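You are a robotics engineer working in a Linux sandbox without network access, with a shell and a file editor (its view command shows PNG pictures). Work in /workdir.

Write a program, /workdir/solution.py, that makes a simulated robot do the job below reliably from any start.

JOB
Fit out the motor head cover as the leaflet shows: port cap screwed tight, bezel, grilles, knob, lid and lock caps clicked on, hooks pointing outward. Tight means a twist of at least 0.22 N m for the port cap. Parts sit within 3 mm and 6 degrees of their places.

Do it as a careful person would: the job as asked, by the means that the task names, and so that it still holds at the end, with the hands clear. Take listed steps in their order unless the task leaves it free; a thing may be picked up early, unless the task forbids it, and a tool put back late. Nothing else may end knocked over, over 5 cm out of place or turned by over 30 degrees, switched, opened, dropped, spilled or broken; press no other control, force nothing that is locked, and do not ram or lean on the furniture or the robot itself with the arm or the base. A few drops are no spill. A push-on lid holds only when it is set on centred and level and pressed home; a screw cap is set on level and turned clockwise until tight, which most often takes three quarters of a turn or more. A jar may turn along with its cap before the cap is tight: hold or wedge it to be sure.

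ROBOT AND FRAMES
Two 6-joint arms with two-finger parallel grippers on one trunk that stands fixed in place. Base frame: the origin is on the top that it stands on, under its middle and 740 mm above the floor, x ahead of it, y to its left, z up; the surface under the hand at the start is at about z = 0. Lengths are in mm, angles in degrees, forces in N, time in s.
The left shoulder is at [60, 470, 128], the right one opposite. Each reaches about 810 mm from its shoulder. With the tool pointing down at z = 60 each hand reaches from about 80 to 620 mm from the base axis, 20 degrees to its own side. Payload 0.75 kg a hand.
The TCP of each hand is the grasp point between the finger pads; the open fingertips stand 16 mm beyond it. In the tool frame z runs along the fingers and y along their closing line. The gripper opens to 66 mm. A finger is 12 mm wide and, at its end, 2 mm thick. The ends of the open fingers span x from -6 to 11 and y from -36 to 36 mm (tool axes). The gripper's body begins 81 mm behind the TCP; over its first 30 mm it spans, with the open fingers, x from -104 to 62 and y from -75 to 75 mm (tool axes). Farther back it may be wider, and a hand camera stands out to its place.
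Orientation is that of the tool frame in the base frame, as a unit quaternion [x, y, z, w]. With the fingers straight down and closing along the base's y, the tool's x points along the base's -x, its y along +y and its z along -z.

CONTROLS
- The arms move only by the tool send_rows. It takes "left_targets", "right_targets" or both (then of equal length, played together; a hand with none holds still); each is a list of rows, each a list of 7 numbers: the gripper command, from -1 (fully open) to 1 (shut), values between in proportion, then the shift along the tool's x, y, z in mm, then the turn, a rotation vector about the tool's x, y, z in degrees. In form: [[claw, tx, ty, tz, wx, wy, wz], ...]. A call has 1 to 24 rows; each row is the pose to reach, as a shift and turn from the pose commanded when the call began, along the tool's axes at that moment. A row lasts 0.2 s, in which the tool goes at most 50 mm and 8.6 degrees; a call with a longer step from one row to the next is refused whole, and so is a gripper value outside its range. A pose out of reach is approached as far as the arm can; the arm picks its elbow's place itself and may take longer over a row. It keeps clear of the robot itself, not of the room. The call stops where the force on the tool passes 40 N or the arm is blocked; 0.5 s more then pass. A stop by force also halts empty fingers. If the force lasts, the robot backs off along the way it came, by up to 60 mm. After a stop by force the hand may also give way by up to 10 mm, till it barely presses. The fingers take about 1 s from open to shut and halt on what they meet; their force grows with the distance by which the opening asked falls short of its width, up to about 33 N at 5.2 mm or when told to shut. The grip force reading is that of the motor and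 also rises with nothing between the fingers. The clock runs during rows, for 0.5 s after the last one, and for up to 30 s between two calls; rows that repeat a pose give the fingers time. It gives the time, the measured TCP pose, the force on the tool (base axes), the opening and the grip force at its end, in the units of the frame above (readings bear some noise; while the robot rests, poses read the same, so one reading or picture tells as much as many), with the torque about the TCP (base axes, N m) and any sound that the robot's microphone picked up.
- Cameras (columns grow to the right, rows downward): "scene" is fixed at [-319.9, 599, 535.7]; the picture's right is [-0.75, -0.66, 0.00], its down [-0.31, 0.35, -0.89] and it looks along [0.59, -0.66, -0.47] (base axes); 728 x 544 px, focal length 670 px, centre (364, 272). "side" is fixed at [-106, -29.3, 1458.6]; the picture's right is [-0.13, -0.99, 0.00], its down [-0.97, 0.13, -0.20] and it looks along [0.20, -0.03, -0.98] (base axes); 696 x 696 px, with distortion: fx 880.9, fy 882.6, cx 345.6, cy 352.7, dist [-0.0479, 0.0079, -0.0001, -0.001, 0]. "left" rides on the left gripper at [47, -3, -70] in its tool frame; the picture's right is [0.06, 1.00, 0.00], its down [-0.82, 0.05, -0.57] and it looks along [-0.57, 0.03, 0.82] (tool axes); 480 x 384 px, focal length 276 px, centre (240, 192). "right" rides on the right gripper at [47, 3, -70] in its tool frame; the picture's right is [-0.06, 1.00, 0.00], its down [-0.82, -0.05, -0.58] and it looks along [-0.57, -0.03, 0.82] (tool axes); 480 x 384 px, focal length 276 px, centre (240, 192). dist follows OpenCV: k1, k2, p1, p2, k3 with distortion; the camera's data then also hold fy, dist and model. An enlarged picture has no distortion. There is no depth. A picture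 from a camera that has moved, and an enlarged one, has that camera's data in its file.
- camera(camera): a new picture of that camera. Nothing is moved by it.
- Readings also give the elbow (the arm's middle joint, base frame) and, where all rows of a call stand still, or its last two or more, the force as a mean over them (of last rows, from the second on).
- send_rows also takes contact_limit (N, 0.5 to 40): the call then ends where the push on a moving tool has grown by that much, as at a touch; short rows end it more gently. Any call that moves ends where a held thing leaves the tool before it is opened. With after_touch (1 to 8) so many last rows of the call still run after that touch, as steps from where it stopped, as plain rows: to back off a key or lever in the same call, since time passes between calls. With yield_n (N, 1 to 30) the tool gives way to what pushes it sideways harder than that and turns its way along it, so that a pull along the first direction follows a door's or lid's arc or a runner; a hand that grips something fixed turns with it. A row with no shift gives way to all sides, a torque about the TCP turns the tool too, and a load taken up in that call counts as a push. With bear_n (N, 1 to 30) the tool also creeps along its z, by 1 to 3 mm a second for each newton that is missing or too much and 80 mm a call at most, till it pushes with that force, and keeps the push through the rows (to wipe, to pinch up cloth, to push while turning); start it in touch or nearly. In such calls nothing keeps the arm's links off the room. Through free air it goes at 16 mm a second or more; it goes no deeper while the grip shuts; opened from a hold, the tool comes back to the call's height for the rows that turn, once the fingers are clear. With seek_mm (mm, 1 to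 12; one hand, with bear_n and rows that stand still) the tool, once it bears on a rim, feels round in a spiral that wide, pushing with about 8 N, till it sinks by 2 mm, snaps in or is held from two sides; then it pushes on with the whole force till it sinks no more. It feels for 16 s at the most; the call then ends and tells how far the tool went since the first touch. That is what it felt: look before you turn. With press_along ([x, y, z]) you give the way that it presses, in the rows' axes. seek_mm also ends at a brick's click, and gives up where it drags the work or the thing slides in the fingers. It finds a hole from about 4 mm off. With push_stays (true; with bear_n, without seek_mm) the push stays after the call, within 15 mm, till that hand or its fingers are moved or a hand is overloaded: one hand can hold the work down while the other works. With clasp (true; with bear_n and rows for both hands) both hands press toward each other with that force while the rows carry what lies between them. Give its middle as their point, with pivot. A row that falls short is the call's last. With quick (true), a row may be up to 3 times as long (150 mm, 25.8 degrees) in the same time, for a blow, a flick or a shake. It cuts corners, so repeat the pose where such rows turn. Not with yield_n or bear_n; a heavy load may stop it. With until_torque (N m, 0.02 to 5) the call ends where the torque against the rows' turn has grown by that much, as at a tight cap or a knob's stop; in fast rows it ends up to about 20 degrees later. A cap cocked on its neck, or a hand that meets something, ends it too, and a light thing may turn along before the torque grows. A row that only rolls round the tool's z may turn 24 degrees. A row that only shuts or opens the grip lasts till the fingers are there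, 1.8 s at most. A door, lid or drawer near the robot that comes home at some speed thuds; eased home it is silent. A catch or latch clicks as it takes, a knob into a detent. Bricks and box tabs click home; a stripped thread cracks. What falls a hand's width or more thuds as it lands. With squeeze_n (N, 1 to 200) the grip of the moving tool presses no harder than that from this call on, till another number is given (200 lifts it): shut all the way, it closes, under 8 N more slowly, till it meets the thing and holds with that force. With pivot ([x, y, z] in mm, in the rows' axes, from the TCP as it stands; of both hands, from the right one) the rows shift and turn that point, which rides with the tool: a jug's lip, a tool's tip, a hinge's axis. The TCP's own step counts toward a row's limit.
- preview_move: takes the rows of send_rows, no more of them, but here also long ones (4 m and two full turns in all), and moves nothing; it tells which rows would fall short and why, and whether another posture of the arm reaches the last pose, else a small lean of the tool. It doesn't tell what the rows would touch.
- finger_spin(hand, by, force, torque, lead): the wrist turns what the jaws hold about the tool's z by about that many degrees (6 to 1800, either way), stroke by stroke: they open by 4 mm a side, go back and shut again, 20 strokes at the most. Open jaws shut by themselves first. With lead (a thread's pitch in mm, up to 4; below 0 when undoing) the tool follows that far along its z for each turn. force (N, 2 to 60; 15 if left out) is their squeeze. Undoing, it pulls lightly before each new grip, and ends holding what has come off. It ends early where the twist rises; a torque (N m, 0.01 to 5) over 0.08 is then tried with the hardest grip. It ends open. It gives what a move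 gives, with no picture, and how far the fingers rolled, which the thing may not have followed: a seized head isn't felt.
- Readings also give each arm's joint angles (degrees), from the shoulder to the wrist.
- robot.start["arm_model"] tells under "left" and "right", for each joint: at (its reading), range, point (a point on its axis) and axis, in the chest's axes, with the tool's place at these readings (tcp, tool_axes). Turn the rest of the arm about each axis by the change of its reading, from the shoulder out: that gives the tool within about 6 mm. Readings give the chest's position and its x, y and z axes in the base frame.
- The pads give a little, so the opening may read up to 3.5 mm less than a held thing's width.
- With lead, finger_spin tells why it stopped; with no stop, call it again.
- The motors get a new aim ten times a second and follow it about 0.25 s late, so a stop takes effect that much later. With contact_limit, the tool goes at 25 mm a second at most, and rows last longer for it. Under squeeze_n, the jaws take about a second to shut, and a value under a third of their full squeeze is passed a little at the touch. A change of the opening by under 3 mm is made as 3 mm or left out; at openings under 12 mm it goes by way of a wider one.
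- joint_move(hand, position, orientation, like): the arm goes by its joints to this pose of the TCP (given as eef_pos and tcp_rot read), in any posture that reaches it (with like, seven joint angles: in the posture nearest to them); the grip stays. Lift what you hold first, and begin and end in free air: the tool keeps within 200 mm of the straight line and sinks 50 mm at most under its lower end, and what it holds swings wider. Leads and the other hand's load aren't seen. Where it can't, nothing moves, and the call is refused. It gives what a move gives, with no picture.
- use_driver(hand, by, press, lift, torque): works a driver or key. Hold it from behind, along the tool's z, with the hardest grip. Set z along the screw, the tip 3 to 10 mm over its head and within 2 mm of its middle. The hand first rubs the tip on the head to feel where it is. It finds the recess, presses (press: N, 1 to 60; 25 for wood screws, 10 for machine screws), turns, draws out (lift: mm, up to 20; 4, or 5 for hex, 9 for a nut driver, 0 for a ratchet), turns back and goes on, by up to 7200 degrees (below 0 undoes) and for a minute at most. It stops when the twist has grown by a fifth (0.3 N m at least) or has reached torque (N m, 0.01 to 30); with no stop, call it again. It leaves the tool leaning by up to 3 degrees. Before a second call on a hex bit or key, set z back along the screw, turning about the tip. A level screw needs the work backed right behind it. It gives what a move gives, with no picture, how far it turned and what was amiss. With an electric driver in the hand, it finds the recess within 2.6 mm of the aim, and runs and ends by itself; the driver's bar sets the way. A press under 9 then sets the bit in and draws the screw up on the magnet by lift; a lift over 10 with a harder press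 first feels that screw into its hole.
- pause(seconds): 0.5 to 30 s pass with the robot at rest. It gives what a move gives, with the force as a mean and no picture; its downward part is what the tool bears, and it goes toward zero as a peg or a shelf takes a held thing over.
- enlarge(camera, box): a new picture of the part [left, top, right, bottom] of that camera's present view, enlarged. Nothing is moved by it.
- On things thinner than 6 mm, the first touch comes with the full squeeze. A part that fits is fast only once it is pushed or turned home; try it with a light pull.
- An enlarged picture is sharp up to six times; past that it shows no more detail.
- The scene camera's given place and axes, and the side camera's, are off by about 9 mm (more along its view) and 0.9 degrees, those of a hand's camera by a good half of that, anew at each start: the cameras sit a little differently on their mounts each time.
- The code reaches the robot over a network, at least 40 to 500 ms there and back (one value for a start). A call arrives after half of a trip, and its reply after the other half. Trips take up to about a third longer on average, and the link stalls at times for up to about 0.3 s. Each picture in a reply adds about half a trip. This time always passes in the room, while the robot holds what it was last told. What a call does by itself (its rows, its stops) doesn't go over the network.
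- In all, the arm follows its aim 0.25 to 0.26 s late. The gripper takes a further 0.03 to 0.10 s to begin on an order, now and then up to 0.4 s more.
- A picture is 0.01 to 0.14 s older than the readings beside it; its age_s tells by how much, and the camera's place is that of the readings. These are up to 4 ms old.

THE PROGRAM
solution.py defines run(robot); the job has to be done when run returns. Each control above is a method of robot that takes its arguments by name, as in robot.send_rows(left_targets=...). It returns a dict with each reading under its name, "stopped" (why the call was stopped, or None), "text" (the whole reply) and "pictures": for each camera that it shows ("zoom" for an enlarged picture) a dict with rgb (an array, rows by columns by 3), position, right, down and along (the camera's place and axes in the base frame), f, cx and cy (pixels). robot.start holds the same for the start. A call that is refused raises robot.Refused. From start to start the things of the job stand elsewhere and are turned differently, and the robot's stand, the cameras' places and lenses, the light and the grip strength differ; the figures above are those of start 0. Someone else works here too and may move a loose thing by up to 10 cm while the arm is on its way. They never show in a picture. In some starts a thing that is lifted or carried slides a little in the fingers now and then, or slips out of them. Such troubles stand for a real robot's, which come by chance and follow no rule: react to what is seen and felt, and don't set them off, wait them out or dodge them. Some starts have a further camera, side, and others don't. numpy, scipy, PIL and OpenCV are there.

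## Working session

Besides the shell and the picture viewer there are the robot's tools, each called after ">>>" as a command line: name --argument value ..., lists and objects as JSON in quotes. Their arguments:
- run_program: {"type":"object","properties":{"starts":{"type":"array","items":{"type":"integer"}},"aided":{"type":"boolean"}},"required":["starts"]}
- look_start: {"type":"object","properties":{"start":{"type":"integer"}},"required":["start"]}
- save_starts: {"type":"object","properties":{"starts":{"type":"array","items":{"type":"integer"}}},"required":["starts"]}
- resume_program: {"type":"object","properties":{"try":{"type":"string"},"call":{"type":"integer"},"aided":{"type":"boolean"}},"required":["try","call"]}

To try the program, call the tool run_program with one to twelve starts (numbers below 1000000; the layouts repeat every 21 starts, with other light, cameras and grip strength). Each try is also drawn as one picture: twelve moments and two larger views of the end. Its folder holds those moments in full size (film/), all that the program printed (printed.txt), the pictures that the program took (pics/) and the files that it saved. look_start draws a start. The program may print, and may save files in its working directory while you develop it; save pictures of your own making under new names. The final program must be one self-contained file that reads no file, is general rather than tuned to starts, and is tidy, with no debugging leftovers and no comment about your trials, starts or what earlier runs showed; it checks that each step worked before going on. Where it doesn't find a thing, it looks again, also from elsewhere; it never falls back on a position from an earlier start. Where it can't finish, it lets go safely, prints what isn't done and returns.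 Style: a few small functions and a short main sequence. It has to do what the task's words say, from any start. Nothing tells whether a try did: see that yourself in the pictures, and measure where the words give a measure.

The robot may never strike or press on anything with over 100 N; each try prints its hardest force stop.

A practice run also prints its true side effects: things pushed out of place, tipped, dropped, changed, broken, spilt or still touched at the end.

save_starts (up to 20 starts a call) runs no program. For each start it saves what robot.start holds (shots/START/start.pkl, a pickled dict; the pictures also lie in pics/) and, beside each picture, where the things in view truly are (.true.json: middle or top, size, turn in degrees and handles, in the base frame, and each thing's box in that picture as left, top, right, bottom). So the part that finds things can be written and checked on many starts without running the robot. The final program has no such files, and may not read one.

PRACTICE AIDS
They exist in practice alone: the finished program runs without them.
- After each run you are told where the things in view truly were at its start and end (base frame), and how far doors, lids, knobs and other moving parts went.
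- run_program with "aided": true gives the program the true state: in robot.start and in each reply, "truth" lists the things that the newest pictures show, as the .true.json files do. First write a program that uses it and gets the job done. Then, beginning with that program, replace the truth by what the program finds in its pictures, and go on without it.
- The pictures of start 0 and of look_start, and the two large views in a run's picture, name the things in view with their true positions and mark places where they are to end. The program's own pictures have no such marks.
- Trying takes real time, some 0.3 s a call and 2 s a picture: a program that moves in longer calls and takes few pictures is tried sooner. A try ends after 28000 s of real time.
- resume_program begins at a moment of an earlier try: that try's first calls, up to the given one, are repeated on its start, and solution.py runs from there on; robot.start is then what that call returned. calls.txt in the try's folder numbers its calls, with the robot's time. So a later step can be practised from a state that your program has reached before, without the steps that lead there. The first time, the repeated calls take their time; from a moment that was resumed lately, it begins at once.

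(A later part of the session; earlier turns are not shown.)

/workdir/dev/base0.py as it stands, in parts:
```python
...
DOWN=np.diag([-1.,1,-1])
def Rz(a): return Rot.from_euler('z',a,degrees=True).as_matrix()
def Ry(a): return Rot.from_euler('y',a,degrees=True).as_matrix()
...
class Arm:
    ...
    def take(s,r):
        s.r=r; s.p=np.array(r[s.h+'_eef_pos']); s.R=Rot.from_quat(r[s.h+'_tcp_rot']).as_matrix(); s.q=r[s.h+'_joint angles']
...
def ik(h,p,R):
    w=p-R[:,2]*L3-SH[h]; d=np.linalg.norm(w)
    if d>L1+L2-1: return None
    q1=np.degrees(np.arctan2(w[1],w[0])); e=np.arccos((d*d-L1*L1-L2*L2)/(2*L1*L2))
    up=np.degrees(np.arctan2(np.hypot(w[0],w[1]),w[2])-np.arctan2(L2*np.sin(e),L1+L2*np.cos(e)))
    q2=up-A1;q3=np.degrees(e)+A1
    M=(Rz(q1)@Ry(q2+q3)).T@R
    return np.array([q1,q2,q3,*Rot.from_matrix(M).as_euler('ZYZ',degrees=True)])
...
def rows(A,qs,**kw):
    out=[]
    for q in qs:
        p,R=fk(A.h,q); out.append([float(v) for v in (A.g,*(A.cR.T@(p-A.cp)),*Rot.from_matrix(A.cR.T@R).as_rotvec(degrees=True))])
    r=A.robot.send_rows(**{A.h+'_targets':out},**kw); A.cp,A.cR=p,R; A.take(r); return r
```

```bash
cd /workdir && cat dev/util.py dev/cover.py dev/parts.py dev/bundle.py
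```

```text
import sys,glob,pickle,json,time
import numpy as np, cv2
from PIL import Image
np.set_printoptions(precision=2,suppress=True,linewidth=200)
def load(f): return pickle.load(open(f,'rb'))
def sheet(ims,cols,out='/workdir/pics/m.png',size=(480,384)):
    W=Image.new('RGB',(size[0]*cols,size[1]*((len(ims)+cols-1)//cols)))
    for i,m in enumerate(ims): W.paste(Image.fromarray(m).resize(size,Image.LANCZOS),((i%cols)*size[0],(i//cols)*size[1]))
    W.save(out)
def source(): return ''.join(open(f).read() for f in sorted(glob.glob('/workdir/src/[a-y]_*.py')))
from bundle import *
import functools
@functools.lru_cache
def fingers(op):
    S=Shape()
    for s in(1,-1):
        c=np.array([[x,y,16] for x in(-1.2,8.9) for y in(0,.55)]+[[x,y,-30] for x in(-17.1,18.7) for y in(4.2,19.5)])
        S.solid((c+[0,op/2,0])*[1,s,1])
        c=np.array([[x,y,-30] for x in(-17.1,18.7) for y in(4.2,19.5)]+[[x,y,z] for x,z in((-25,-55),(31,-55),(29,-43)) for y in(5.5,24)])
        S.solid((c+[0,op/2,0])*[1,s,1],drawn=False)
    return S
def build(P,arg=None):
    S=Shape()
    def sock(dx,dy,h,x,y):
        S.solid(box(dx+2,dy+2,0,h-.5,0,x,y),drawn=False); S.solids[-1][1].append(planes_of(box(dx-2,dy-2,-1,h+1,0,x,y)))
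        S.line(rect(dx,dy,h-.4,x,y),2.)
    def tube(r,h,x,y,w):
        S.solid(lathe((r+w/2,0),(r+w/2,h-.5),x=x,y=y,n=16),drawn=False); S.line(circle(r,h-.2,x,y),w)
    for s in(1,-1):
        sock(P['fdx'],P['fdy'],P['fh'],P['fx'],s*P['fy']); sock(P['hdx'],P['hdy'],P['hh'],P['hx'],s*P['hy'])
        S.solid(lathe((P['pr'],0),(P['pr'],P['ph']-1.5),x=P['px'],y=s*P['py']),drawn=False)
        S.solid(lathe((P['pr'],P['ph']-1.5),(P['pr2'],P['ph']),x=P['px'],y=s*P['py']))
    sock(P['sdx'],P['sdy'],P['sh'],P['sx'],P['s1']);sock(P['sdx'],P['sdy'],P['sh'],P['sx'],P['s2'])
    sock(P['cdx'],P['cdy'],P['ch'],P['sx'],P['cy']);sock(P['odx'],P['ody'],P['oh'],P['sx'],P['oy'])
    tube(P['lr'],P['lh'],P['sx'],P['ly'],2.);tube(P['nr'],P['nh'],P['nx'],0,2.5)
    S.line(circle(P['R'],0,n=96))
    return S
P=dict(fdx=44,fdy=60,fh=14,fx=52,fy=62,hdx=26.5,hdy=18,hh=18,hx=0,hy=117,pr=5,pr2=3.5,ph=22,px=0,py=80,sdx=31.4,sdy=23.4,sh=12,sx=-72,s1=62.5,s2=34.5,cdx=31.4,cdy=29.4,ch=12,cy=-17.5,odx=39.4,ody=39.4,oh=12,oy=-55.5,lr=7.6,lh=12,ly=10.5,nr=16,nh=22,nx=102,R=135.5)
def toolpose(d):
    T=shift(*d['p']); T[:3,:3]=d['R']; return T
if __name__=='__main__':
    ME={'006_start0left':[-2.64,-1.83,6.76,.49,.24,.08],'006_start0right':[4.11,-2.74,.44,-.21,.28,-.43],'006_start21left':[2.23,-1.42,2.68,.07,-.4,-.24],'006_start21right':[-.88,-.64,-1.1,-.17,-.21,.09]}
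    C=shift(307.3,-106.9,50); S=build(P); views=[]; rng=np.random.default_rng(0)
    for r in('006_start0','006_start21'):
        for h in MOUNT:
            M=MOUNT[h]@to_pose(ME[r+h]); corr=np.eye(4)
            for i in range(22):
                d=load(f'../runs/{r}/cal_{h}{i}.pkl'); pic=Picture(d['pic']); bl=[(fingers(66.),inv(M),1.)]
                T=corr@inv(pic.pose)@C; best=Fit(T); t0=time.time()
                for k in range(40):
                    T0=T@screw(doubt([6,6,6,2,2,2],inv(T))@rng.normal(size=6)*(k>0))
                    f=fit(pic,S,T0,doubt([6,6,6,2,2,2]),bl)
                    if f.score>best.score+.02: f=fit(pic,S,f.pose,doubt([4,4,4,2,2,2]),bl)
                    if f.score>best.score: best=f
                    if best.score>.42: break
                if best.score>.35: corr=best.pose@inv(inv(pic.pose)@C)
                print('%d:%.2f'%(k,best.score),end=' ')
                views.append(dict(pic=pic,pose=best.pose,motions=doubt([4,4,4,2,2,2]),blockers=bl,name=(r,h,i),d={k:v for k,v in d.items() if k!='pic'},score=best.score))
            print()
    good=[v for v in views if v['score']>.3]
    P=bundle(build,P,[k for k in P if k!='py'],good,blurs=(2,1.5,1.2,1,.8,.8))
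    pickle.dump((P,[{k:x for k,x in v.items() if k not in('pic','blockers')} for v in views]),open('cover.pkl','wb'))
    sheet([overlay(v['pic'],[(build(P),v['pose'],v['blockers'])],2,'%.2f'%v['score']) for v in [views[i] for i in (0,30,50,70)]],2,size=(960,768))
from kin2 import *
KIN={'left':np.r_[-1.19,-0.19,-0.51,1.62,-1.13,1.71, 0,0.02,0.1,0.07,0.1,0, [0]*6, -0.24,0.07,0.1,-0.1,0.08,0.17, -0.09,-0.01,-0.85,-0.08,0.15,0, -0.12,0.23,0.37,-0.65,0.09,0],
'right':np.r_[-1.72,-0.66,0.01,3.05,2.88,0.36, 0,0.01,-0.01,0.28,0.24,0,[0]*6, 0.3,0.12,0.26,-0.12,-0.13,-0.17, 0.07,0.01,0.87,0.28,0.53,0, -0.22,0.05,0.91,0.74,-0.65,0]}
def cyl(r,h,b,z0=0,**k): return lathe((r,z0),(r,h-b),(r-b,h),**k)
def switch(P,a=None):
    S=Shape().solid(box(28,20,0,P['h'],P['b']))
    for s in(1,-1): S.solid(apply(shift(s*P['rx'],0,P['rz'])@turn('y',-s*P['ra']),box(P['rl'],P['rw'],-5,0,P['rb'])))
    return S
def lens(P,a=None): return Shape().solid(lathe((P['r'],0),(P['r'],P['h1']),(P['r2'],P['h2']),(0.01,24)))
def ctl(P,a=None): return Shape().solid(box(28,26,0,P['h'],P['b'])).solid(cyl(P['r1'],P['h1'],.8,P['h'],n=20)).solid(cyl(P['r2'],P['h2'],.8,P['h1'],n=20))
def outlet(P,a=None): return Shape().solid(box(36,36,0,P['h'],P['b'])).solid(cyl(P['r'],P['h2'],P['b2'],P['h'])).line(circle(P['hr'],P['h2'],0,P['hy'],12)).line(circle(P['hr'],P['h2'],0,-P['hy'],12))
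def cap(P,a=None): return Shape().solid(lathe((P['r'],0),(P['r'],P['h']-P['b']),(P['r']-P['b2'],P['h'])))
def seal(P,a=None): return Shape().solid(lathe((P['r']-P['b'],0),(P['r'],P['b2']),(P['r'],P['h']-P['b2']),(P['r']-P['b'],P['h']))).hole(circle(P['ri'],P['h']),12).line(circle(P['ri2'],P['zi']))
def filt(P,a=None):
    S=Shape().solid(box(P['dx'],P['dy'],0,P['h'],P['b'])).line(rect(P['ix'],P['iy'],P['h']))
    return S
def hook(P,a=None): return Shape().solid(box(22,P['w'],0,P['h'],P['b'])).solid(box(P['ax'],P['l'],P['z0'],P['h']-.05,P['b'],0,-P['w']/2-P['l']/2+3))
def grille(P,a=None):
    S=Shape().solid(box(P['dx'],P['dy'],0,P['h'],P['b']))
    for k in(-1.5,-.5,.5,1.5): S.line(rect(P['sw'],P['iy'],P['h'],k*P['pitch']))
    for s in(1,-1): S.add_edges(np.array([[s*P['ix']/2,-P['iy']/2,P['h']]]),np.array([[s*P['ix']/2,P['iy']/2,P['h']]]),S.UP,S.UP)
    return S
def bezel(P,a=None):
    S=Shape().solid(box(P['dx'],P['dy'],0,P['h'],P['b'])); h=P['h']; o=P['o']
    for y in(63,35): S.hole(rect(P['sx'],P['sy'],h,0,y+o),25)
    return S.hole(circle(P['r1'],h,0,11+o,20),25).hole(circle(P['r2'],h,0,-17+o,20),25).hole(circle(P['r3'],h,0,-55+o),25)
def handle(P,a=None):
    S=Shape().solid(box(P['bx'],P['by'],P['z0'],P['h'],P['b']))
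    for s in(1,-1):
        S.solid(box(P['ux'],P['uy'],2,P['z0']+4,P['b2'],0,s*P['uc'])).solid(box(P['fx'],P['fy'],0,P['fh'],.3,0,s*(93-P['fy']/2))).hole(circle(P['r'],P['fh'],0,s*80,20),12)
    return S
M={'switch':(switch,dict(h=20,b=1,rx=5.5,rz=26,ra=10,rl=11,rw=15,rb=1),[],[1]),
'lens':(lens,dict(r=6,h1=20.5,r2=3.6,h2=23),['r'],[2]),'ctl':(ctl,dict(h=15,b=1,r1=4.5,h1=18,r2=2.5,h2=32),[],[3]),
'outlet':(outlet,dict(h=16,b=1.2,r=16,h2=30,b2=1.2,hr=2.5,hy=9.5),[],[4]),'seal':(seal,dict(r=23,b=.8,b2=1,h=9,ri=17.7,ri2=17,zi=1),['r'],[5]),
'filter':(filt,dict(dx=39,dy=55,h=20,b=.8,ix=33.5,iy=49.5),['dy'],[7]),'hook':(hook,dict(w=14,h=42,b=1.2,ax=21.8,l=22,z0=35),[],[8,10]),
'knob':(cap,dict(r=12.6,h=16,b=1.5,b2=1.5),['r'],[12]),'lid':(cap,dict(r=19.5,h=14,b=1.5,b2=1.5),['r'],[13]),'cap':(cap,dict(r=21.5,h=22,b=1.5,b2=1.5),['r'],[14]),
'grille':(grille,dict(dx=50,dy=66,h=24,b=.4,sw=7,pitch=10.5,ix=45.5,iy=61.5),['dy'],[15]),'lock':(cap,dict(r=10,h=16,b=1.5,b2=1.5),['r'],[16]),
'bezel':(bezel,dict(dx=50,dy=162,h=21,b=.4,o=0,sx=30,sy=22,r1=7,r2=6,r3=17.5),['dy'],[11]),
'handle':(handle,dict(bx=22,by=136,z0=44,h=60,b=2,ux=20,uy=14,uc=61,b2=1.5,fx=24,fy=28,fh=8,r=5.5),[],[6])}
def truthpose(t):
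    T=shift(*t['centre'][:2],0)@turn('z',t['yaw']+90)
    return T@shift(0,9.5,0) if 'hook' in t['name'] else T
if __name__=='__main__':
    TR=json.load(open('../shots/0/pics/000_side.true.json'))['things']+[dict(name='lock',centre=[246,-276,8],yaw=0)]
    ims=[]
    allp=[]
    for f in sorted(glob.glob('../runs/005_start0/part*.pkl')):
        d=load(f); h=d['h']; q=base0.ik(h,d['p'],d['R']); Mt=MOUNT[h]@to_pose(ME['006_start0'+h])
        if abs(d['q'][5]-q[4])>5: continue
        allp.append((f.split('part')[-1][:-4],d,model(h,q,grav(h,q),KIN[h])@Mt@to_pose(KIN[h][18:24]),Mt))
    for k in sys.argv[1:] or M:
        b,P,fixed,idx=M[k]; S=b(P); views=[]
        for i in idx:
            W=truthpose(TR[i])
            for name,d,cam,Mt in allp:
                T=inv(cam)@W
                if not(name.startswith(f'{i}_') or k in('bezel','handle') and 'z' not in name and norm(T[:3,3])<300): continue
                pic=Picture(d['pic']); bl=[(fingers(66.),inv(Mt),1.)]
                if 'z' in name: f=fit(pic,S,last,doubt([.3,.3,.3,.2,.2,2]),bl)
                else: f=fit(pic,S,T,doubt([3,3,2,.3,.3,2]),bl,100); last=f.pose
                if f.count>40: views.append(dict(pic=pic,pose=f.pose,motions=doubt([3,3,3,.3,.3,2]),blockers=bl,name=name,T=T,scale=1.5 if 'z' in name else 1))
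        print(k,end=' '); P=bundle(b,P,[x for x in P if x not in fixed],views,blurs=(4,3,3,2,2,1.5,1.5,1,1,.8,.8))
        print('    ',[to_vector(inv(v['T'])@v['pose'])[[0,1,2,5]].round(1).tolist() for v in views if 'z' in v['name'] or k in('bezel','handle')][:4])
        for v in [v for v in views if 'z' in v['name'] or k in('bezel','handle') and v['name'].startswith(f'{idx[0]}_')][-2:]: ims.append(overlay(v['pic'],[(b(P),v['pose'],v['blockers'])],1))
    sheet(ims[1::2] if len(ims)>8 else ims,4)
from util import *
exec(open('/workdir/src/a_geometry.py').read()+open('/workdir/src/c_vision.py').read())
def nearest_disp(shape,pts,along,widths):
    a,b=shape.edges[:,:3],shape.edges[:,3:6]; d=b-a; L=norm(d,axis=1); u=d/L[:,None]
    t=np.clip(pts@u.T-(a*u).sum(1),-.05,L+.05); c=a[None]+t[...,None]*u[None]-pts[:,None]
    cost=norm(c,axis=2)+3*(1-np.abs(along@u.T))+np.abs(widths[:,None]-shape.edges[:,13]); k=cost.argmin(1)
    return c[np.arange(len(pts)),k]
def samples(pic,shape,pose,blockers,most=700):
    pts,al,w=shape.outline(inv(pose)[:3,3],2.5/pic.f); s=np.nonzero(in_view(pic,apply(pose,pts),blockers))[0]; s=s[::len(s)//most+1]
    pts,al,w=pts[s],al[s],w[s]; sp=apply(pose,pts); ac=np.cross(sp,al@pose[:3,:3].T); ac/=norm(ac[:,:2],axis=1)[:,None]
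    pull=ac@pose[:3,:3]*(pic.f/sp[:,2:]); return pts,al,w,pic.project(sp),ac[:,:2],pull,np.c_[pull,np.radians(np.cross(pts,pull))]
def bundle(build,P,free,views,blurs=(2,1.5,1.2,1,.8,.8,.8),sig=2.):
    """views: dict(pic,pose,motions,blockers,arg,group)"""
    P=dict(P); P0=dict(P); groups=sorted({v.get('group',i) for i,v in enumerate(views)},key=str); n=len(free); Z={g:None for g in groups}
    for blur in blurs:
        cache={}; N=n+6*len(groups); H=np.zeros((N,N)); g=np.zeros(N)
        for i,v in enumerate(views):
            arg=v.get('arg')
            if arg not in cache: cache[arg]=[build(P,arg)]+[build({**P,k:P[k]+.02},arg) for k in free]
            S=cache[arg]; pts,al,w,px,nn,pull,J=samples(v['pic'],S[0],v['pose'],v.get('blockers',()),v.get('most',500))
            if len(pts)<10: continue
            b=blur*v.get('scale',1)
            off,st=v['pic'].edges_near(px,nn,w*norm(pull,axis=1),int(3*b)+3)
            be=st*np.exp(-.5*(off/b)**2); tot=be.sum(1)+1e-9; r=(be*off).sum(1)/tot; wt=tot/(tot+.25)/b**2; v['score']=be.max(1).mean(); v['rms']=np.sqrt((wt*r*r).sum()/wt.sum())
            Jp=np.array([(np.clip(nearest_disp(s,pts,al,w)/.02,-3,3)*pull).sum(1) for s in S[1:]]).reshape(n,len(pts)).T
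            k=groups.index(v.get('group',i)); A=np.c_[Jp,J@v['motions']]; ix=np.r_[np.arange(n),n+6*k+np.arange(6)]
            H[np.ix_(ix,ix)]+=(A.T*wt)@A; g[ix]+=(A.T*wt)@r
        z=np.concatenate([[(P[k]-P0[k])/sig**2 for k in free]]+[np.zeros(6) if Z[q] is None else Z[q] for q in groups])
        H+=np.diag([1/sig**2]*n+[1]*(N-n)); d=np.linalg.solve(H,g-z)
        for j,k in enumerate(free): P[k]+=d[j]
        for k,q in enumerate(groups): Z[q]=d[n+6*k:n+6*k+6]+(0 if Z[q] is None else Z[q])
        for i,v in enumerate(views): k=groups.index(v.get('group',i)); v['pose']=v['pose']@screw(v['motions']@d[n+6*k:n+6*k+6])
    sd=np.sqrt(np.diag(np.linalg.inv(H)))[:n]
    print(', '.join(f'{k}={P[k]:.2f}({s:.2f})' for k,s in zip(free,sd)),'| score %.2f rms %.2f'%(np.mean([v.get('score',0) for v in views]),np.mean([v.get('rms',0) for v in views])))
    return P
def overlay(pic,items,k=1,text=''):
    im=cv2.resize(np.clip(255*(pic.rgb/255)**.75,0,255).astype(np.uint8),None,fx=k,fy=k,interpolation=cv2.INTER_CUBIC)
    for j,(shape,pose,bl) in enumerate(items):
        pts,_,_=shape.outline(inv(pose)[:3,3],2/k/pic.f); sp=apply(pose,pts)
        for u in (pic.project(sp[in_view(pic,sp,bl)])+.5)*k: im[int(u[1]),int(u[0])]=[(0,255,255),(255,0,255),(255,255,0),(0,255,0)][j%4]
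    cv2.putText(im,text,(3,14),0,.5,(255,0,0),2)
    return im
def mount(h):
    s=1 if h=='left' else -1; d=load('/workdir/shots/0/start.pkl'); p=Picture(d['pictures'][h])
    T=shift(*d[h+'_eef_pos']); T[:3,:3]=Rotation.from_quat(d[h+'_tcp_rot']).as_matrix(); return inv(T)@p.pose
MOUNT={h:mount(h) for h in('left','right')}
```

```bash
cd /workdir && cat dev/kin.py dev/kin2.py dev/fingers.py; ls runs/*; cat shots/0/pics/000_side.true.json | head -60
```

```text
from bundle import *
from cover import fingers,build,toolpose
import base0
np.set_printoptions(precision=2,suppress=True,linewidth=200)
P,V=load('cover.pkl')
def fk(h,q):
    p,R=base0.fk(h,q); T=shift(*p); T[:3,:3]=R; return T
def lever(h,q):
    J=base0.jac(h,q); return -J[2]*57.3/300
ME={'006_start0left':[-2.64,-1.83,6.76,.49,.24,.08],'006_start0right':[4.11,-2.74,.44,-.21,.28,-.43],'006_start21left':[2.23,-1.42,2.68,.07,-.4,-.24],'006_start21right':[-.88,-.64,-1.1,-.17,-.21,.09]}
for r in('006_start0','006_start21'):
  for h in MOUNT:
    vs=[v for v in V if v['name'][:2]==(r,h) and v['score']>.55]
    Q=[base0.ik(h,v['d']['p'],v['d']['R']) for v in vs]; G=[lever(h,q) for q in Q]
    M=MOUNT[h]@to_pose(ME[r+h])
    def res(x,flex):
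        C=shift(307+x[0],-107+x[1],50+x[2])@turn('z',x[3]); out=[]
        for v,q,g in zip(vs,Q,G):
            T=fk(h,q+x[4:10]+flex*x[10:16]*g); Tm=C@inv(v['pose'])@inv(M@to_pose(x[16:22]))
            e=to_vector(inv(T)@Tm); out.append(np.r_[T[:3,:3]@e[:3],T[:3,:3]@e[3:]*3])
        return np.r_[np.ravel(out),x[:4]/20,x[4:16]/3,x[16:19]/1,x[19:22]/.5]
    print(r,h,len(vs),'raw',res(np.zeros(22),0)[:-22].reshape(-1,6).mean(0)/[1,1,1,3,3,3])
    for flex in(0,1):
        s=least_squares(res,np.zeros(22),args=(flex,)); e=s.fun[:-22].reshape(-1,6)/[1,1,1,3,3,3]
        print('  C',s.x[:4],'off',s.x[4:10],'flex',s.x[10:16],'mount',s.x[16:],'\n     rms',e.std(0))
    dq=np.array([np.linalg.solve(base0.jac(h,q),x) for q,x in zip(Q,e)]); print('   joint res',dq.std(0))
    if h=='right':
        x=s.x; C=shift(307+x[0],-107+x[1],50+x[2])@turn('z',x[3]); S=build(P); M2=M@to_pose(x[16:22])
        for i in [0,4,7,15]+list(range(16,28)):
            d=load(f'../runs/{r}/jit{i}.pkl'); q=base0.ik(h,d['p'],d['R']); T=fk(h,q+x[4:10]+x[10:16]*lever(h,q))
            f=fit(Picture(d['pic']),S,inv(T@M2)@C,doubt([3,3,3,1,1,1]),[(fingers(66.),inv(M),1.)])
            e=to_vector(inv(T)@C@inv(f.pose)@inv(M2)); e=np.r_[T[:3,:3]@e[:3],T[:3,:3]@e[3:]]
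            print('     ',i,'%.2f'%f.score,e,np.linalg.solve(base0.jac(h,q),e))
from bundle import *
from cover import fingers
import base0
np.set_printoptions(precision=2,suppress=True,linewidth=200)
P,V=load('/workdir/dev/cover.pkl')
def fk(h,q):
    p,R=base0.fk(h,q); T=shift(*p); T[:3,:3]=R; return T
ME={'006_start0left':[-2.64,-1.83,6.76,.49,.24,.08],'006_start0right':[4.11,-2.74,.44,-.21,.28,-.43],'006_start21left':[2.23,-1.42,2.68,.07,-.4,-.24],'006_start21right':[-.88,-.64,-1.1,-.17,-.21,.09]}
def frames(h,q,L=np.zeros(6)):
    a=shift(*base0.SH[h])@turn('z',q[0]); b=a@shift(L[3],L[4])@turn('y',q[1]); c=b@shift(60,0,300+L[0])@turn('y',q[2]); d=c@turn('z',q[3]); e=d@shift(0,0,300+L[1])@turn('y',q[4]); f=e@turn('z',q[5])@shift(0,0,199.75+L[2]); return a,b,c,d,e,f
def grav(h,q):
    a,b,c,d,e,f=frames(h,q); ms=[(.8,apply(b,[20,0,200]),1),(.7,apply(c,[0,0,170]),2),(.9,apply(f,[-8,0,-110]),5)]
    return np.array([sum(m*np.cross(p-F[:3,3],[0,0,-9.81e-3])@F[:3,ax] for m,p,k in ms if k>=j) for j,(F,ax) in enumerate(zip((a,b,c,d,e,f),(2,1,1,2,1,2)))])
def model(h,q,g,x): return to_pose(x[24:30])@frames(h,q+x[:6]+x[6:12]*g+x[12:18]*np.tanh(g/.05),x[30:36])[-1]
if __name__=='__main__':
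  for r in('006_start21','006_start0'):
    vs=[v for v in V if v['name'][0]==r and v['score']>.55]
    for v in vs: h=v['name'][1]; v['q']=base0.ik(h,v['d']['p'],v['d']['R']); v['g']=grav(h,v['q'])
    def res(x,sig):
        C=shift(285+x[0],-101+x[1],56+x[2])@turn('z',x[3]); out=[]
        for v in vs:
            h=v['name'][1]; y=(x[4:40] if h=='left' else x[40:])*sig
            T=model(h,v['q'],v['g'],y); e=to_vector(inv(T)@C@inv(v['pose'])@inv(MOUNT[h]@to_pose(ME[r+h])@to_pose(y[18:24]))); out.append(np.r_[T[:3,:3]@e[:3],T[:3,:3]@e[3:]*3])
        return np.r_[np.ravel(out)/.3,x[:4]/20,x[4:]]
    for nm,fl,bk,ba,ln in(('off',0,0,0,0),('flex',.3,0,0,0),('back',0,.3,0,0),('base',0,0,1,0),('len',0,0,0,2),('all',.3,.3,1,2),('fb',.3,.3,0,0)):
        sig=np.r_[[3]*6,[fl]*6,[bk]*6,1,1,1,.5,.5,.5,[2*ba]*3,[.2*ba]*3,[ln]*6]
        s=least_squares(res,np.zeros(76),args=(sig,),max_nfev=6); e=.3*s.fun[:-76].reshape(-1,6)/[1,1,1,3,3,3]
        print(nm,'C',s.x[:4],'rms',e[:22].std(0),e[22:].std(0))
        if nm in('all','fb'): print((s.x[4:].reshape(2,36)*sig).reshape(2,6,6).transpose(1,0,2).reshape(6,12)[:6 if nm=='all' else 4])
    pickle.dump(dict(left=s.x[4:40]*sig,right=s.x[40:]*sig),open('kin0.pkl','wb'))
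from bundle import *
def build(P,op):
    S=Shape()
    for s in(1,-1):
        c=np.array([[P['x0'],P['yi'],16],[P['x1'],P['yi'],16],[P['x0'],P['t'],16],[P['x1'],P['t'],16],[P['b0'],P['bi'],-30],[P['b1'],P['bi'],-30],[P['b0'],P['bo'],-30],[P['b1'],P['bo'],-30]])
        S.solid((c+[0,op/2,0])*[1,s,1])
    S.edges[:,12]=1; S.edges=S.edges[(S.edges[:,2]>0)|(S.edges[:,5]>0)]
    return S
if __name__=='__main__':
    for h in MOUNT: print(MOUNT[h].round(4), to_vector(MOUNT[h]))
    P=dict(x0=-2,x1=7,yi=0,t=1.5,b0=-14,b1=19,bi=3,bo=14)
    views=[]
    for r in('006_start0','006_start21'):
        for h in MOUNT:
            for i in range(5):
                d=load(f'../runs/{r}/fin_{h}{i}.pkl'); views.append(dict(pic=Picture(d['pic']),pose=inv(MOUNT[h]),arg=d['op'],group=r+h,h=h,motions=doubt([2,2,2,.4,.4,.4],MOUNT[h])))
    for i in range(1,21):
        s=load(f'../shots/{i}/start.pkl')
        for h in MOUNT: views.append(dict(pic=Picture(s['pictures'][h]),pose=inv(MOUNT[h]),arg=66.,group=f'{i}{h}',h=h,motions=doubt([2,2,2,.4,.4,.4],MOUNT[h])))
    for v in views[:20]: v['pic'].tone=np.clip(v['pic'].tone,460,1000)
    P=bundle(build,P,['x0','x1','b0','b1','bi','bo'],views[:20],blurs=(20,15,10,7,5,4,3,2,2),sig=5)
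    for v in views[:20]: v['pic'].tone=100*np.log(v['pic'].rgb+40)
    P=bundle(build,P,list(P),views[:20],blurs=(2,1.5,1,1,1),sig=5)
    for v in views[20:]: v['pose']=fit(v['pic'],build(P,66.),v['pose'],v['motions']).pose
    E=np.array([to_vector(inv(MOUNT[v['h']])@inv(v['pose'])) for v in views]); print(E[:20:5]); print(np.median(E[20:],0),E[20:].std(0))
    sheet([overlay(v['pic'],[(build(P,v['arg']),v['pose'],())]) for v in [views[i] for i in (0,3,9,20,31,42)]],3)
runs/003_start0:
calls.txt
film
film.png
pics
printed.txt
solution.py
zoom_a.png
zoom_b.png
zoom_c.png
zoom_cover.png
zoom_d.png

runs/004_start0:
calls.txt
cov0.pkl
cov1.pkl
cov10.pkl
cov11.pkl
cov12.pkl
cov13.pkl
cov14.pkl
cov15.pkl
cov2.pkl
cov3.pkl
cov4.pkl
cov5.pkl
cov6.pkl
cov7.pkl
cov8.pkl
cov9.pkl
film
film.png
part0_0.pkl
pics
printed.txt
solution.py

runs/005_start0:
calls.txt
feat0_0.pkl
feat0_0z.pkl
feat0_1.pkl
feat0_1z.pkl
feat1_0.pkl
feat1_0z.pkl
feat1_1.pkl
feat1_1z.pkl
feat2_0.pkl
feat2_0z.pkl
feat2_1.pkl
feat2_1z.pkl
feat3_0.pkl
feat3_0z.pkl
feat3_1.pkl
feat3_1z.pkl
feat4_0.pkl
feat4_0z.pkl
feat4_1.pkl
feat4_1z.pkl
feat5_0.pkl
feat5_0z.pkl
feat5_1.pkl
feat5_1z.pkl
feat6_0.pkl
feat6_0z.pkl
feat6_1.pkl
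feat6_1z.pkl
film
film.png
jid.pkl
part0_0.pkl
part0_0z.pkl
part0_1.pkl
part0_1z.pkl
part10_0.pkl
part10_0z.pkl
part10_1.pkl
part10_1z.pkl
part11_0.pkl
part11_1.pkl
part12_0.pkl
part12_0z.pkl
part12_1.pkl
part12_1z.pkl
part13_0.pkl
part13_0z.pkl
part13_1.pkl
part13_1z.pkl
part14_0.pkl
part14_0z.pkl
part14_1.pkl
part14_1z.pkl
part15_0.pkl
part15_0z.pkl
part15_1.pkl
part15_1z.pkl
part16_0.pkl
part16_0z.pkl
part16_1.pkl
part16_1z.pkl
part1_0.pkl
part1_0z.pkl
part1_1.pkl
part1_1z.pkl
part2_0.pkl
part2_0z.pkl
part2_1.pkl
part2_1z.pkl
part3_0.pkl
part3_0z.pkl
part3_1.pkl
part3_1z.pkl
part4_0.pkl
part4_0z.pkl
part4_1.pkl
part4_1z.pkl
part5_0.pkl
part5_0z.pkl
part5_1.pkl
part5_1z.pkl
part6_0.pkl
part6_1.pkl
part7_0.pkl
part7_0z.pkl
part7_1.pkl
part7_1z.pkl
part8_0.pkl
part8_0z.pkl
part8_1.pkl
part8_1z.pkl
part9_0.pkl
part9_0z.pkl
part9_1.pkl
part9_1z.pkl
pics
printed.txt
solution.py

runs/006_start0:
cal_left0.pkl
cal_left1.pkl
cal_left10.pkl
cal_left11.pkl
cal_left12.pkl
cal_left13.pkl
cal_left14.pkl
cal_left15.pkl
cal_left16.pkl
cal_left17.pkl
cal_left18.pkl
cal_left19.pkl
cal_left2.pkl
cal_left20.pkl
cal_left21.pkl
cal_left3.pkl
cal_left4.pkl
cal_left5.pkl
cal_left6.pkl
cal_left7.pkl
cal_left8.pkl
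cal_left9.pkl
cal_right0.pkl
cal_right1.pkl
cal_right10.pkl
cal_right11.pkl
cal_right12.pkl
cal_right13.pkl
cal_right14.pkl
cal_right15.pkl
cal_right16.pkl
cal_right17.pkl
cal_right18.pkl
cal_right19.pkl
cal_right2.pkl
cal_right20.pkl
cal_right21.pkl
cal_right3.pkl
cal_right4.pkl
cal_right5.pkl
cal_right6.pkl
cal_right7.pkl
cal_right8.pkl
cal_right9.pkl
calls.txt
film
film.png
fin_left0.pkl
fin_left1.pkl
fin_left2.pkl
fin_left3.pkl
fin_left4.pkl
fin_right0.pkl
fin_right1.pkl
fin_right2.pkl
fin_right3.pkl
fin_right4.pkl
grip0.pkl
grip0_pose.pkl
grip0z.pkl
grip1.pkl
grip1_pose.pkl
grip1z.pkl
grip2.pkl
grip2_pose.pkl
grip2z.pkl
grip3.pkl
grip3_pose.pkl
grip3z.pkl
grip4.pkl
grip4_pose.pkl
grip4z.pkl
jit0.pkl
jit1.pkl
jit10.pkl
jit11.pkl
jit12.pkl
jit13.pkl
jit14.pkl
jit15.pkl
jit16.pkl
jit17.pkl
jit18.pkl
jit19.pkl
jit2.pkl
jit20.pkl
jit21.pkl
jit22.pkl
jit23.pkl
jit24.pkl
jit25.pkl
jit26.pkl
jit27.pkl
jit3.pkl
jit4.pkl
jit5.pkl
jit6.pkl
jit7.pkl
jit8.pkl
jit9.pkl
pics
printed.txt
solution.py
tmp.pkl

runs/006_start21:
cal_left0.pkl
cal_left1.pkl
cal_left10.pkl
cal_left11.pkl
cal_left12.pkl
cal_left13.pkl
cal_left14.pkl
cal_left15.pkl
cal_left16.pkl
cal_left17.pkl
cal_left18.pkl
cal_left19.pkl
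cal_left2.pkl
cal_left20.pkl
cal_left21.pkl
cal_left3.pkl
cal_left4.pkl
cal_left5.pkl
cal_left6.pkl
cal_left7.pkl
cal_left8.pkl
cal_left9.pkl
cal_right0.pkl
cal_right1.pkl
cal_right10.pkl
cal_right11.pkl
cal_right12.pkl
cal_right13.pkl
cal_right14.pkl
cal_right15.pkl
cal_right16.pkl
cal_right17.pkl
cal_right18.pkl
cal_right19.pkl
cal_right2.pkl
cal_right20.pkl
cal_right21.pkl
cal_right3.pkl
cal_right4.pkl
cal_right5.pkl
cal_right6.pkl
cal_right7.pkl
cal_right8.pkl
cal_right9.pkl
calls.txt
film
film.png
fin_left0.pkl
fin_left1.pkl
fin_left2.pkl
fin_left3.pkl
fin_left4.pkl
fin_right0.pkl
fin_right1.pkl
fin_right2.pkl
fin_right3.pkl
fin_right4.pkl
grip0.pkl
grip0_pose.pkl
grip0z.pkl
grip1.pkl
grip1_pose.pkl
grip1z.pkl
grip2.pkl
grip2_pose.pkl
grip2z.pkl
grip3.pkl
grip3_pose.pkl
grip3z.pkl
grip4.pkl
grip4_pose.pkl
grip4z.pkl
jit0.pkl
jit1.pkl
jit10.pkl
jit11.pkl
jit12.pkl
jit13.pkl
jit14.pkl
jit15.pkl
jit16.pkl
jit17.pkl
jit18.pkl
jit19.pkl
jit2.pkl
jit20.pkl
jit21.pkl
jit22.pkl
jit23.pkl
jit24.pkl
jit25.pkl
jit26.pkl
jit27.pkl
jit3.pkl
jit4.pkl
jit5.pkl
jit6.pkl
jit7.pkl
jit8.pkl
jit9.pkl
pics
printed.txt
solution.py
tmp.pkl

runs/007_start0:
calls.txt
film
film.png
pics
printed.txt
solution.py

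runs/007_start5:
calls.txt
film
film.png
pics
printed.txt
solution.py
{"time_s": 0.0, "things": [{"name": "red rocker switch", "centre": [98.0, 34.0, 14.0], "size": [20.0, 28.0, 27.0], "yaw": -77.0, "tilt": 0, "foot_top_z": [0.0, 27.0], "box": [286, 396, 304, 417]}, {"name": "green rocker switch", "centre": [203.0, 176.0, 14.0], "size": [20.0, 28.0, 27.0], "yaw": -89.0, "tilt": 0, "foot_top_z": [0.0, 27.0], "box": [196, 346, 211, 366]}, {"name": "pilot lens", "centre": [257.0, 166.0, 12.0], "size": [12.0, 12.0, 24.0], "yaw": -80.0, "tilt": 0, "foot_top_z": [0.0, 24.0], "box": [202, 319, 211, 329]}, {"name": "speed controller", "centre": [164.0, 278.0, 16.0], "size": [26.0, 28.0, 32.0], "yaw": -77.0, "tilt": 0, "foot_top_z": [0.0, 32.0], "box": [135, 376, 156, 397]}, {"name": "tool outlet", "centre": [92.0, 270.0, 15.0], "size": [36.0, 36.0, 30.0], "yaw": -79.0, "tilt": 0, "foot_top_z": [0.0, 30.0], "box": [140, 414, 168, 442]}, {"name": "port seal", "centre": [204.0, -535.0, 5.0], "size": [46.0, 46.0, 9.0], "yaw": -110.0, "tilt": 0, "foot_top_z": [0.0, 9.0], "box": [604, 291, 613, 304]}, {"name": "cover handle", "centre": [424.0, 185.0, 30.0], "size": [186.0, 24.0, 60.0], "yaw": -103.0, "tilt": 0, "foot_top_z": [0.0, 60.0], "handles": [[424.0, 185.0, 51.0]], "box": [133, 213, 241, 246]}, {"name": "exhaust filter", "centre": [150.0, -328.0, 10.0], "size": [55.0, 39.0, 20.0], "yaw": -99.0, "tilt": 0, "foot_top_z": [0.0, 20.0], "box": [487, 335, 522, 362]}, {"name": "cord hook", "centre": [432.0, -372.0, 21.0], "size": [33.0, 22.0, 42.0], "yaw": 81.0, "tilt": 0, "foot_top_z": [0.0, 42.0], "box": [496, 176, 515, 193]}, {"name": "exhaust filter", "centre": [49.0, -317.0, 10.0], "size": [55.0, 39.0, 20.0], "yaw": -54.0, "tilt": 0, "foot_top_z": [0.0, 20.0], "box": [488, 388, 529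, 429]}, {"name": "cord hook", "centre": [426.0, -440.0, 21.0], "size": [33.0, 22.0, 42.0], "yaw": -72.0, "tilt": 0, "foot_top_z": [0.0, 42.0], "box": [530, 172, 556, 198]}, {"name": "switch bezel", "centre": [326.0, 213.0, 11.0], "size": [162.0, 50.0, 21.0], "yaw": -92.0, "tilt": 0, "foot_top_z": [0.0, 21.0], "box": [128, 268, 225, 308]}, {"name": "speed knob", "centre": [250.0, 208.0, 8.0], "size": [26.0, 26.0, 16.0], "yaw": -115.0, "tilt": 0, "foot_top_z": [0.0, 16.0], "box": [174, 324, 191, 340]}, {"name": "outlet lid", "centre": [143.0, 205.0, 7.0], "size": [39.0, 39.0, 14.0], "yaw": -102.0, "tilt": 0, "foot_top_z": [0.0, 14.0], "box": [179, 382, 203, 405]}, {"name": "port cap", "centre": [433.0, -503.0, 11.0], "size": [44.0, 44.0, 22.0], "yaw": -72.0, "tilt": 0, "foot_top_z": [0.0, 22.0], "box": [563, 165, 590, 194]}, {"name": "exhaust grille", "centre": [267.0, -345.0, 12.0], "size": [66.0, 50.0, 24.0], "yaw": -72.0, "tilt": 0, "foot_top_z": [0.0, 24.0], "box": [479, 258, 529, 303]}]}
```

View /workdir/start0/pics/000_scene.png

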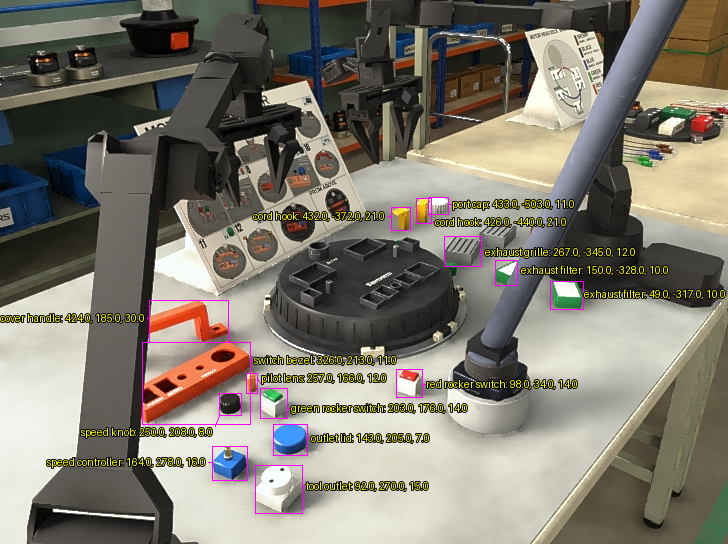

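View /workdir/start0/pics/000_side.png

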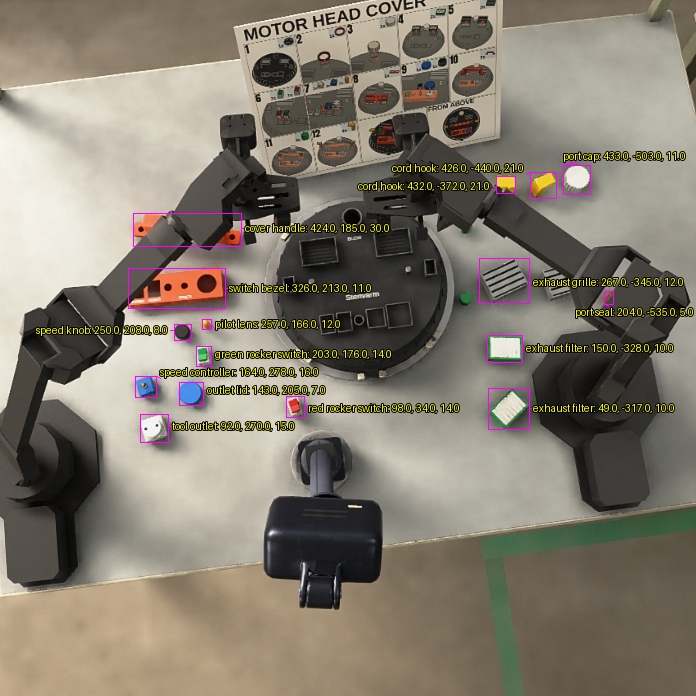

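```bash
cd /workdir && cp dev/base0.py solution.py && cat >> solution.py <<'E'
def run(robot):
    L,R=Arm(robot,'left'),Arm(robot,'right'); log=[]; rng=np.random.default_rng(0)
    def jm(A,p,Rt):
        r=robot.joint_move(hand=A.h,position=p,orientation=[float(v) for v in Rot.from_matrix(Rt).as_quat()]); A.take(r); A.cp,A.cR=np.array(p,float),Rt
    jm(L,[300,420,200],DOWN); jm(R,[260,-70,160],Rz(80)@Ry(-15)@DOWN)
    q0=ik('right',R.cp,R.cR); t0=time.time()
    def do(tag,qs):
        try: r=rows(R,qs)
        except robot.Refused as e: print(tag,e); return
        log.append((tag,np.array(qs)-q0,ik('right',R.p,R.R)-q0,r.get('right_mean force',r['right_ft_force']),r['right_moment'],r['t']))
    def rnd(): return q0+rng.uniform(-1.3,1.3,size=6)
    for i in range(40): do('step',[rnd()])
    for i in range(20):
        q=rnd(); a=np.array([1,1,.5,0,0,0])
        do('dith',[q+a*k for k in (0,1.2,-1,.8,-.7,.6,-.5,.4,0)])
    for i in range(15):
        q=rnd(); a=np.array([1,1,.5,.7,.7,.7])
        do('dith2',[q+a*k for k in (0,.6,-.6,.6,-.6,.6,-.6,.6,-.6,.6,-.6,.5,-.5,0)])
    last=q
    for i in range(30):
        q=rnd()
        do('ramp',[last+(q-last)*k/5 for k in range(1,6)]); last=q
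        if i<10: do('zero',[q]); do('tiny',[q+1e-3,q]); do('tiny2',[q+.05,q])
    # slow staircase
    q=q0.copy(); do('stair',[q])
    for s in (1,-1,1):
        for i in range(14): q=q+s*.12; do('stair',[q])
    pickle.dump((q0,log),open('jid.pkl','wb')); print(t0,time.time())
E
```

```text
(no output)
```

>>> run_program --starts '[0,5]'

```text
start 0: the program ran to its end; ended at 250 s after 180 calls; force stops 0; side effects: none; picture: runs/008_start0/film.png
truly, at the start (base frame, mm): red rocker switch middle [98.0, 34.0, 14.0], turned -77.0 degrees; green rocker switch middle [203.0, 176.0, 14.0], turned -89.0 degrees; pilot lens middle [257.0, 166.0, 12.0], turned -80.0 degrees; speed controller middle [164.0, 278.0, 16.0], turned -77.0 degrees; tool outlet middle [92.0, 270.0, 15.0], turned -79.0 degrees; port seal middle [204.0, -535.0, 5.0], turned -110.0 degrees; cover handle middle [424.0, 185.0, 30.0], turned -103.0 degrees; exhaust filter middle [150.0, -328.0, 10.0], turned -99.0 degrees; cord hook middle [432.0, -372.0, 21.0], turned 81.0 degrees; exhaust filter middle [49.0, -317.0, 10.0], turned -54.0 degrees; cord hook middle [426.0, -440.0, 21.0], turned -72.0 degrees; switch bezel middle [326.0, 213.0, 11.0], turned -92.0 degrees; speed knob middle [250.0, 208.0, 8.0], turned -115.0 degrees; outlet lid middle [143.0, 205.0, 7.0], turned -102.0 degrees; port cap middle [433.0, -503.0, 11.0], turned -72.0 degrees; exhaust grille middle [267.0, -345.0, 12.0], turned -72.0 degrees
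truly, at the end (base frame, mm): red rocker switch middle [98.0, 34.0, 14.0], turned -77.0 degrees; green rocker switch middle [203.0, 176.0, 14.0], turned -89.0 degrees; pilot lens middle [257.0, 166.0, 12.0], turned -80.0 degrees; speed controller middle [164.0, 278.0, 16.0], turned -77.0 degrees; tool outlet middle [92.0, 270.0, 15.0], turned -79.0 degrees; port seal middle [204.0, -535.0, 5.0], turned -110.0 degrees; cover handle middle [424.0, 185.0, 30.0], turned -103.0 degrees; exhaust filter middle [150.0, -328.0, 10.0], turned -99.0 degrees; cord hook middle [432.0, -372.0, 21.0], turned 81.0 degrees; exhaust filter middle [49.0, -317.0, 10.0], turned -54.0 degrees; cord hook middle [426.0, -440.0, 21.0], turned -72.0 degrees; switch bezel middle [326.0, 213.0, 11.0], turned -92.0 degrees; speed knob middle [250.0, 208.0, 8.0], turned -115.0 degrees; outlet lid middle [143.0, 205.0, 7.0], turned -102.0 degrees; port cap middle [433.0, -503.0, 11.0], turned -72.0 degrees; exhaust grille middle [267.0, -345.0, 12.0], turned -72.0 degrees
1798724767.3859754 1798724911.5435305

start 5: the program ran to its end; ended at 300 s after 180 calls; force stops 0; side effects: none; picture: runs/008_start5/film.png
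truly, at the start (base frame, mm): red rocker switch middle [179.0, 195.0, 14.0], turned -115.0 degrees; green rocker switch middle [99.0, 90.0, 14.0], turned -100.0 degrees; pilot lens middle [305.0, 195.0, 12.0], turned -74.0 degrees; speed controller middle [125.0, 209.0, 16.0], turned -91.0 degrees; tool outlet middle [149.0, 265.0, 15.0], turned -108.0 degrees; port seal middle [230.0, -455.0, 5.0], turned -71.0 degrees; cover handle middle [524.0, 196.0, 30.0], turned -88.0 degrees; exhaust filter middle [248.0, -251.0, 10.0], turned -111.0 degrees; cord hook middle [456.0, -242.0, 21.0], turned 92.0 degrees; exhaust filter middle [115.0, -256.0, 10.0], turned -53.0 degrees; cord hook middle [383.0, -424.0, 21.0], turned -95.0 degrees; switch bezel middle [458.0, 240.0, 11.0], turned -93.0 degrees; speed knob middle [218.0, 252.0, 8.0], turned -84.0 degrees; outlet lid middle [382.0, 238.0, 7.0], turned -70.0 degrees; port cap middle [398.0, -495.0, 11.0], turned -75.0 degrees; exhaust grille middle [325.0, -290.0, 12.0], turned -87.0 degrees
truly, at the end (base frame, mm): red rocker switch middle [179.0, 195.0, 14.0], turned -115.0 degrees; green rocker switch middle [99.0, 90.0, 14.0], turned -100.0 degrees; pilot lens middle [305.0, 195.0, 12.0], turned -74.0 degrees; speed controller middle [125.0, 209.0, 16.0], turned -91.0 degrees; tool outlet middle [149.0, 265.0, 15.0], turned -108.0 degrees; port seal middle [230.0, -455.0, 5.0], turned -71.0 degrees; cover handle middle [524.0, 196.0, 30.0], turned -88.0 degrees; exhaust filter middle [248.0, -251.0, 10.0], turned -111.0 degrees; cord hook middle [456.0, -242.0, 21.0], turned 92.0 degrees; exhaust filter middle [115.0, -256.0, 10.0], turned -53.0 degrees; cord hook middle [383.0, -424.0, 21.0], turned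 -95.0 degrees; switch bezel middle [458.0, 240.0, 11.0], turned -93.0 degrees; speed knob middle [218.0, 252.0, 8.0], turned -84.0 degrees; outlet lid middle [382.0, 238.0, 7.0], turned -70.0 degrees; port cap middle [398.0, -495.0, 11.0], turned -75.0 degrees; exhaust grille middle [325.0, -290.0, 12.0], turned -87.0 degrees
1798724767.1653848 1798724932.0050857
```

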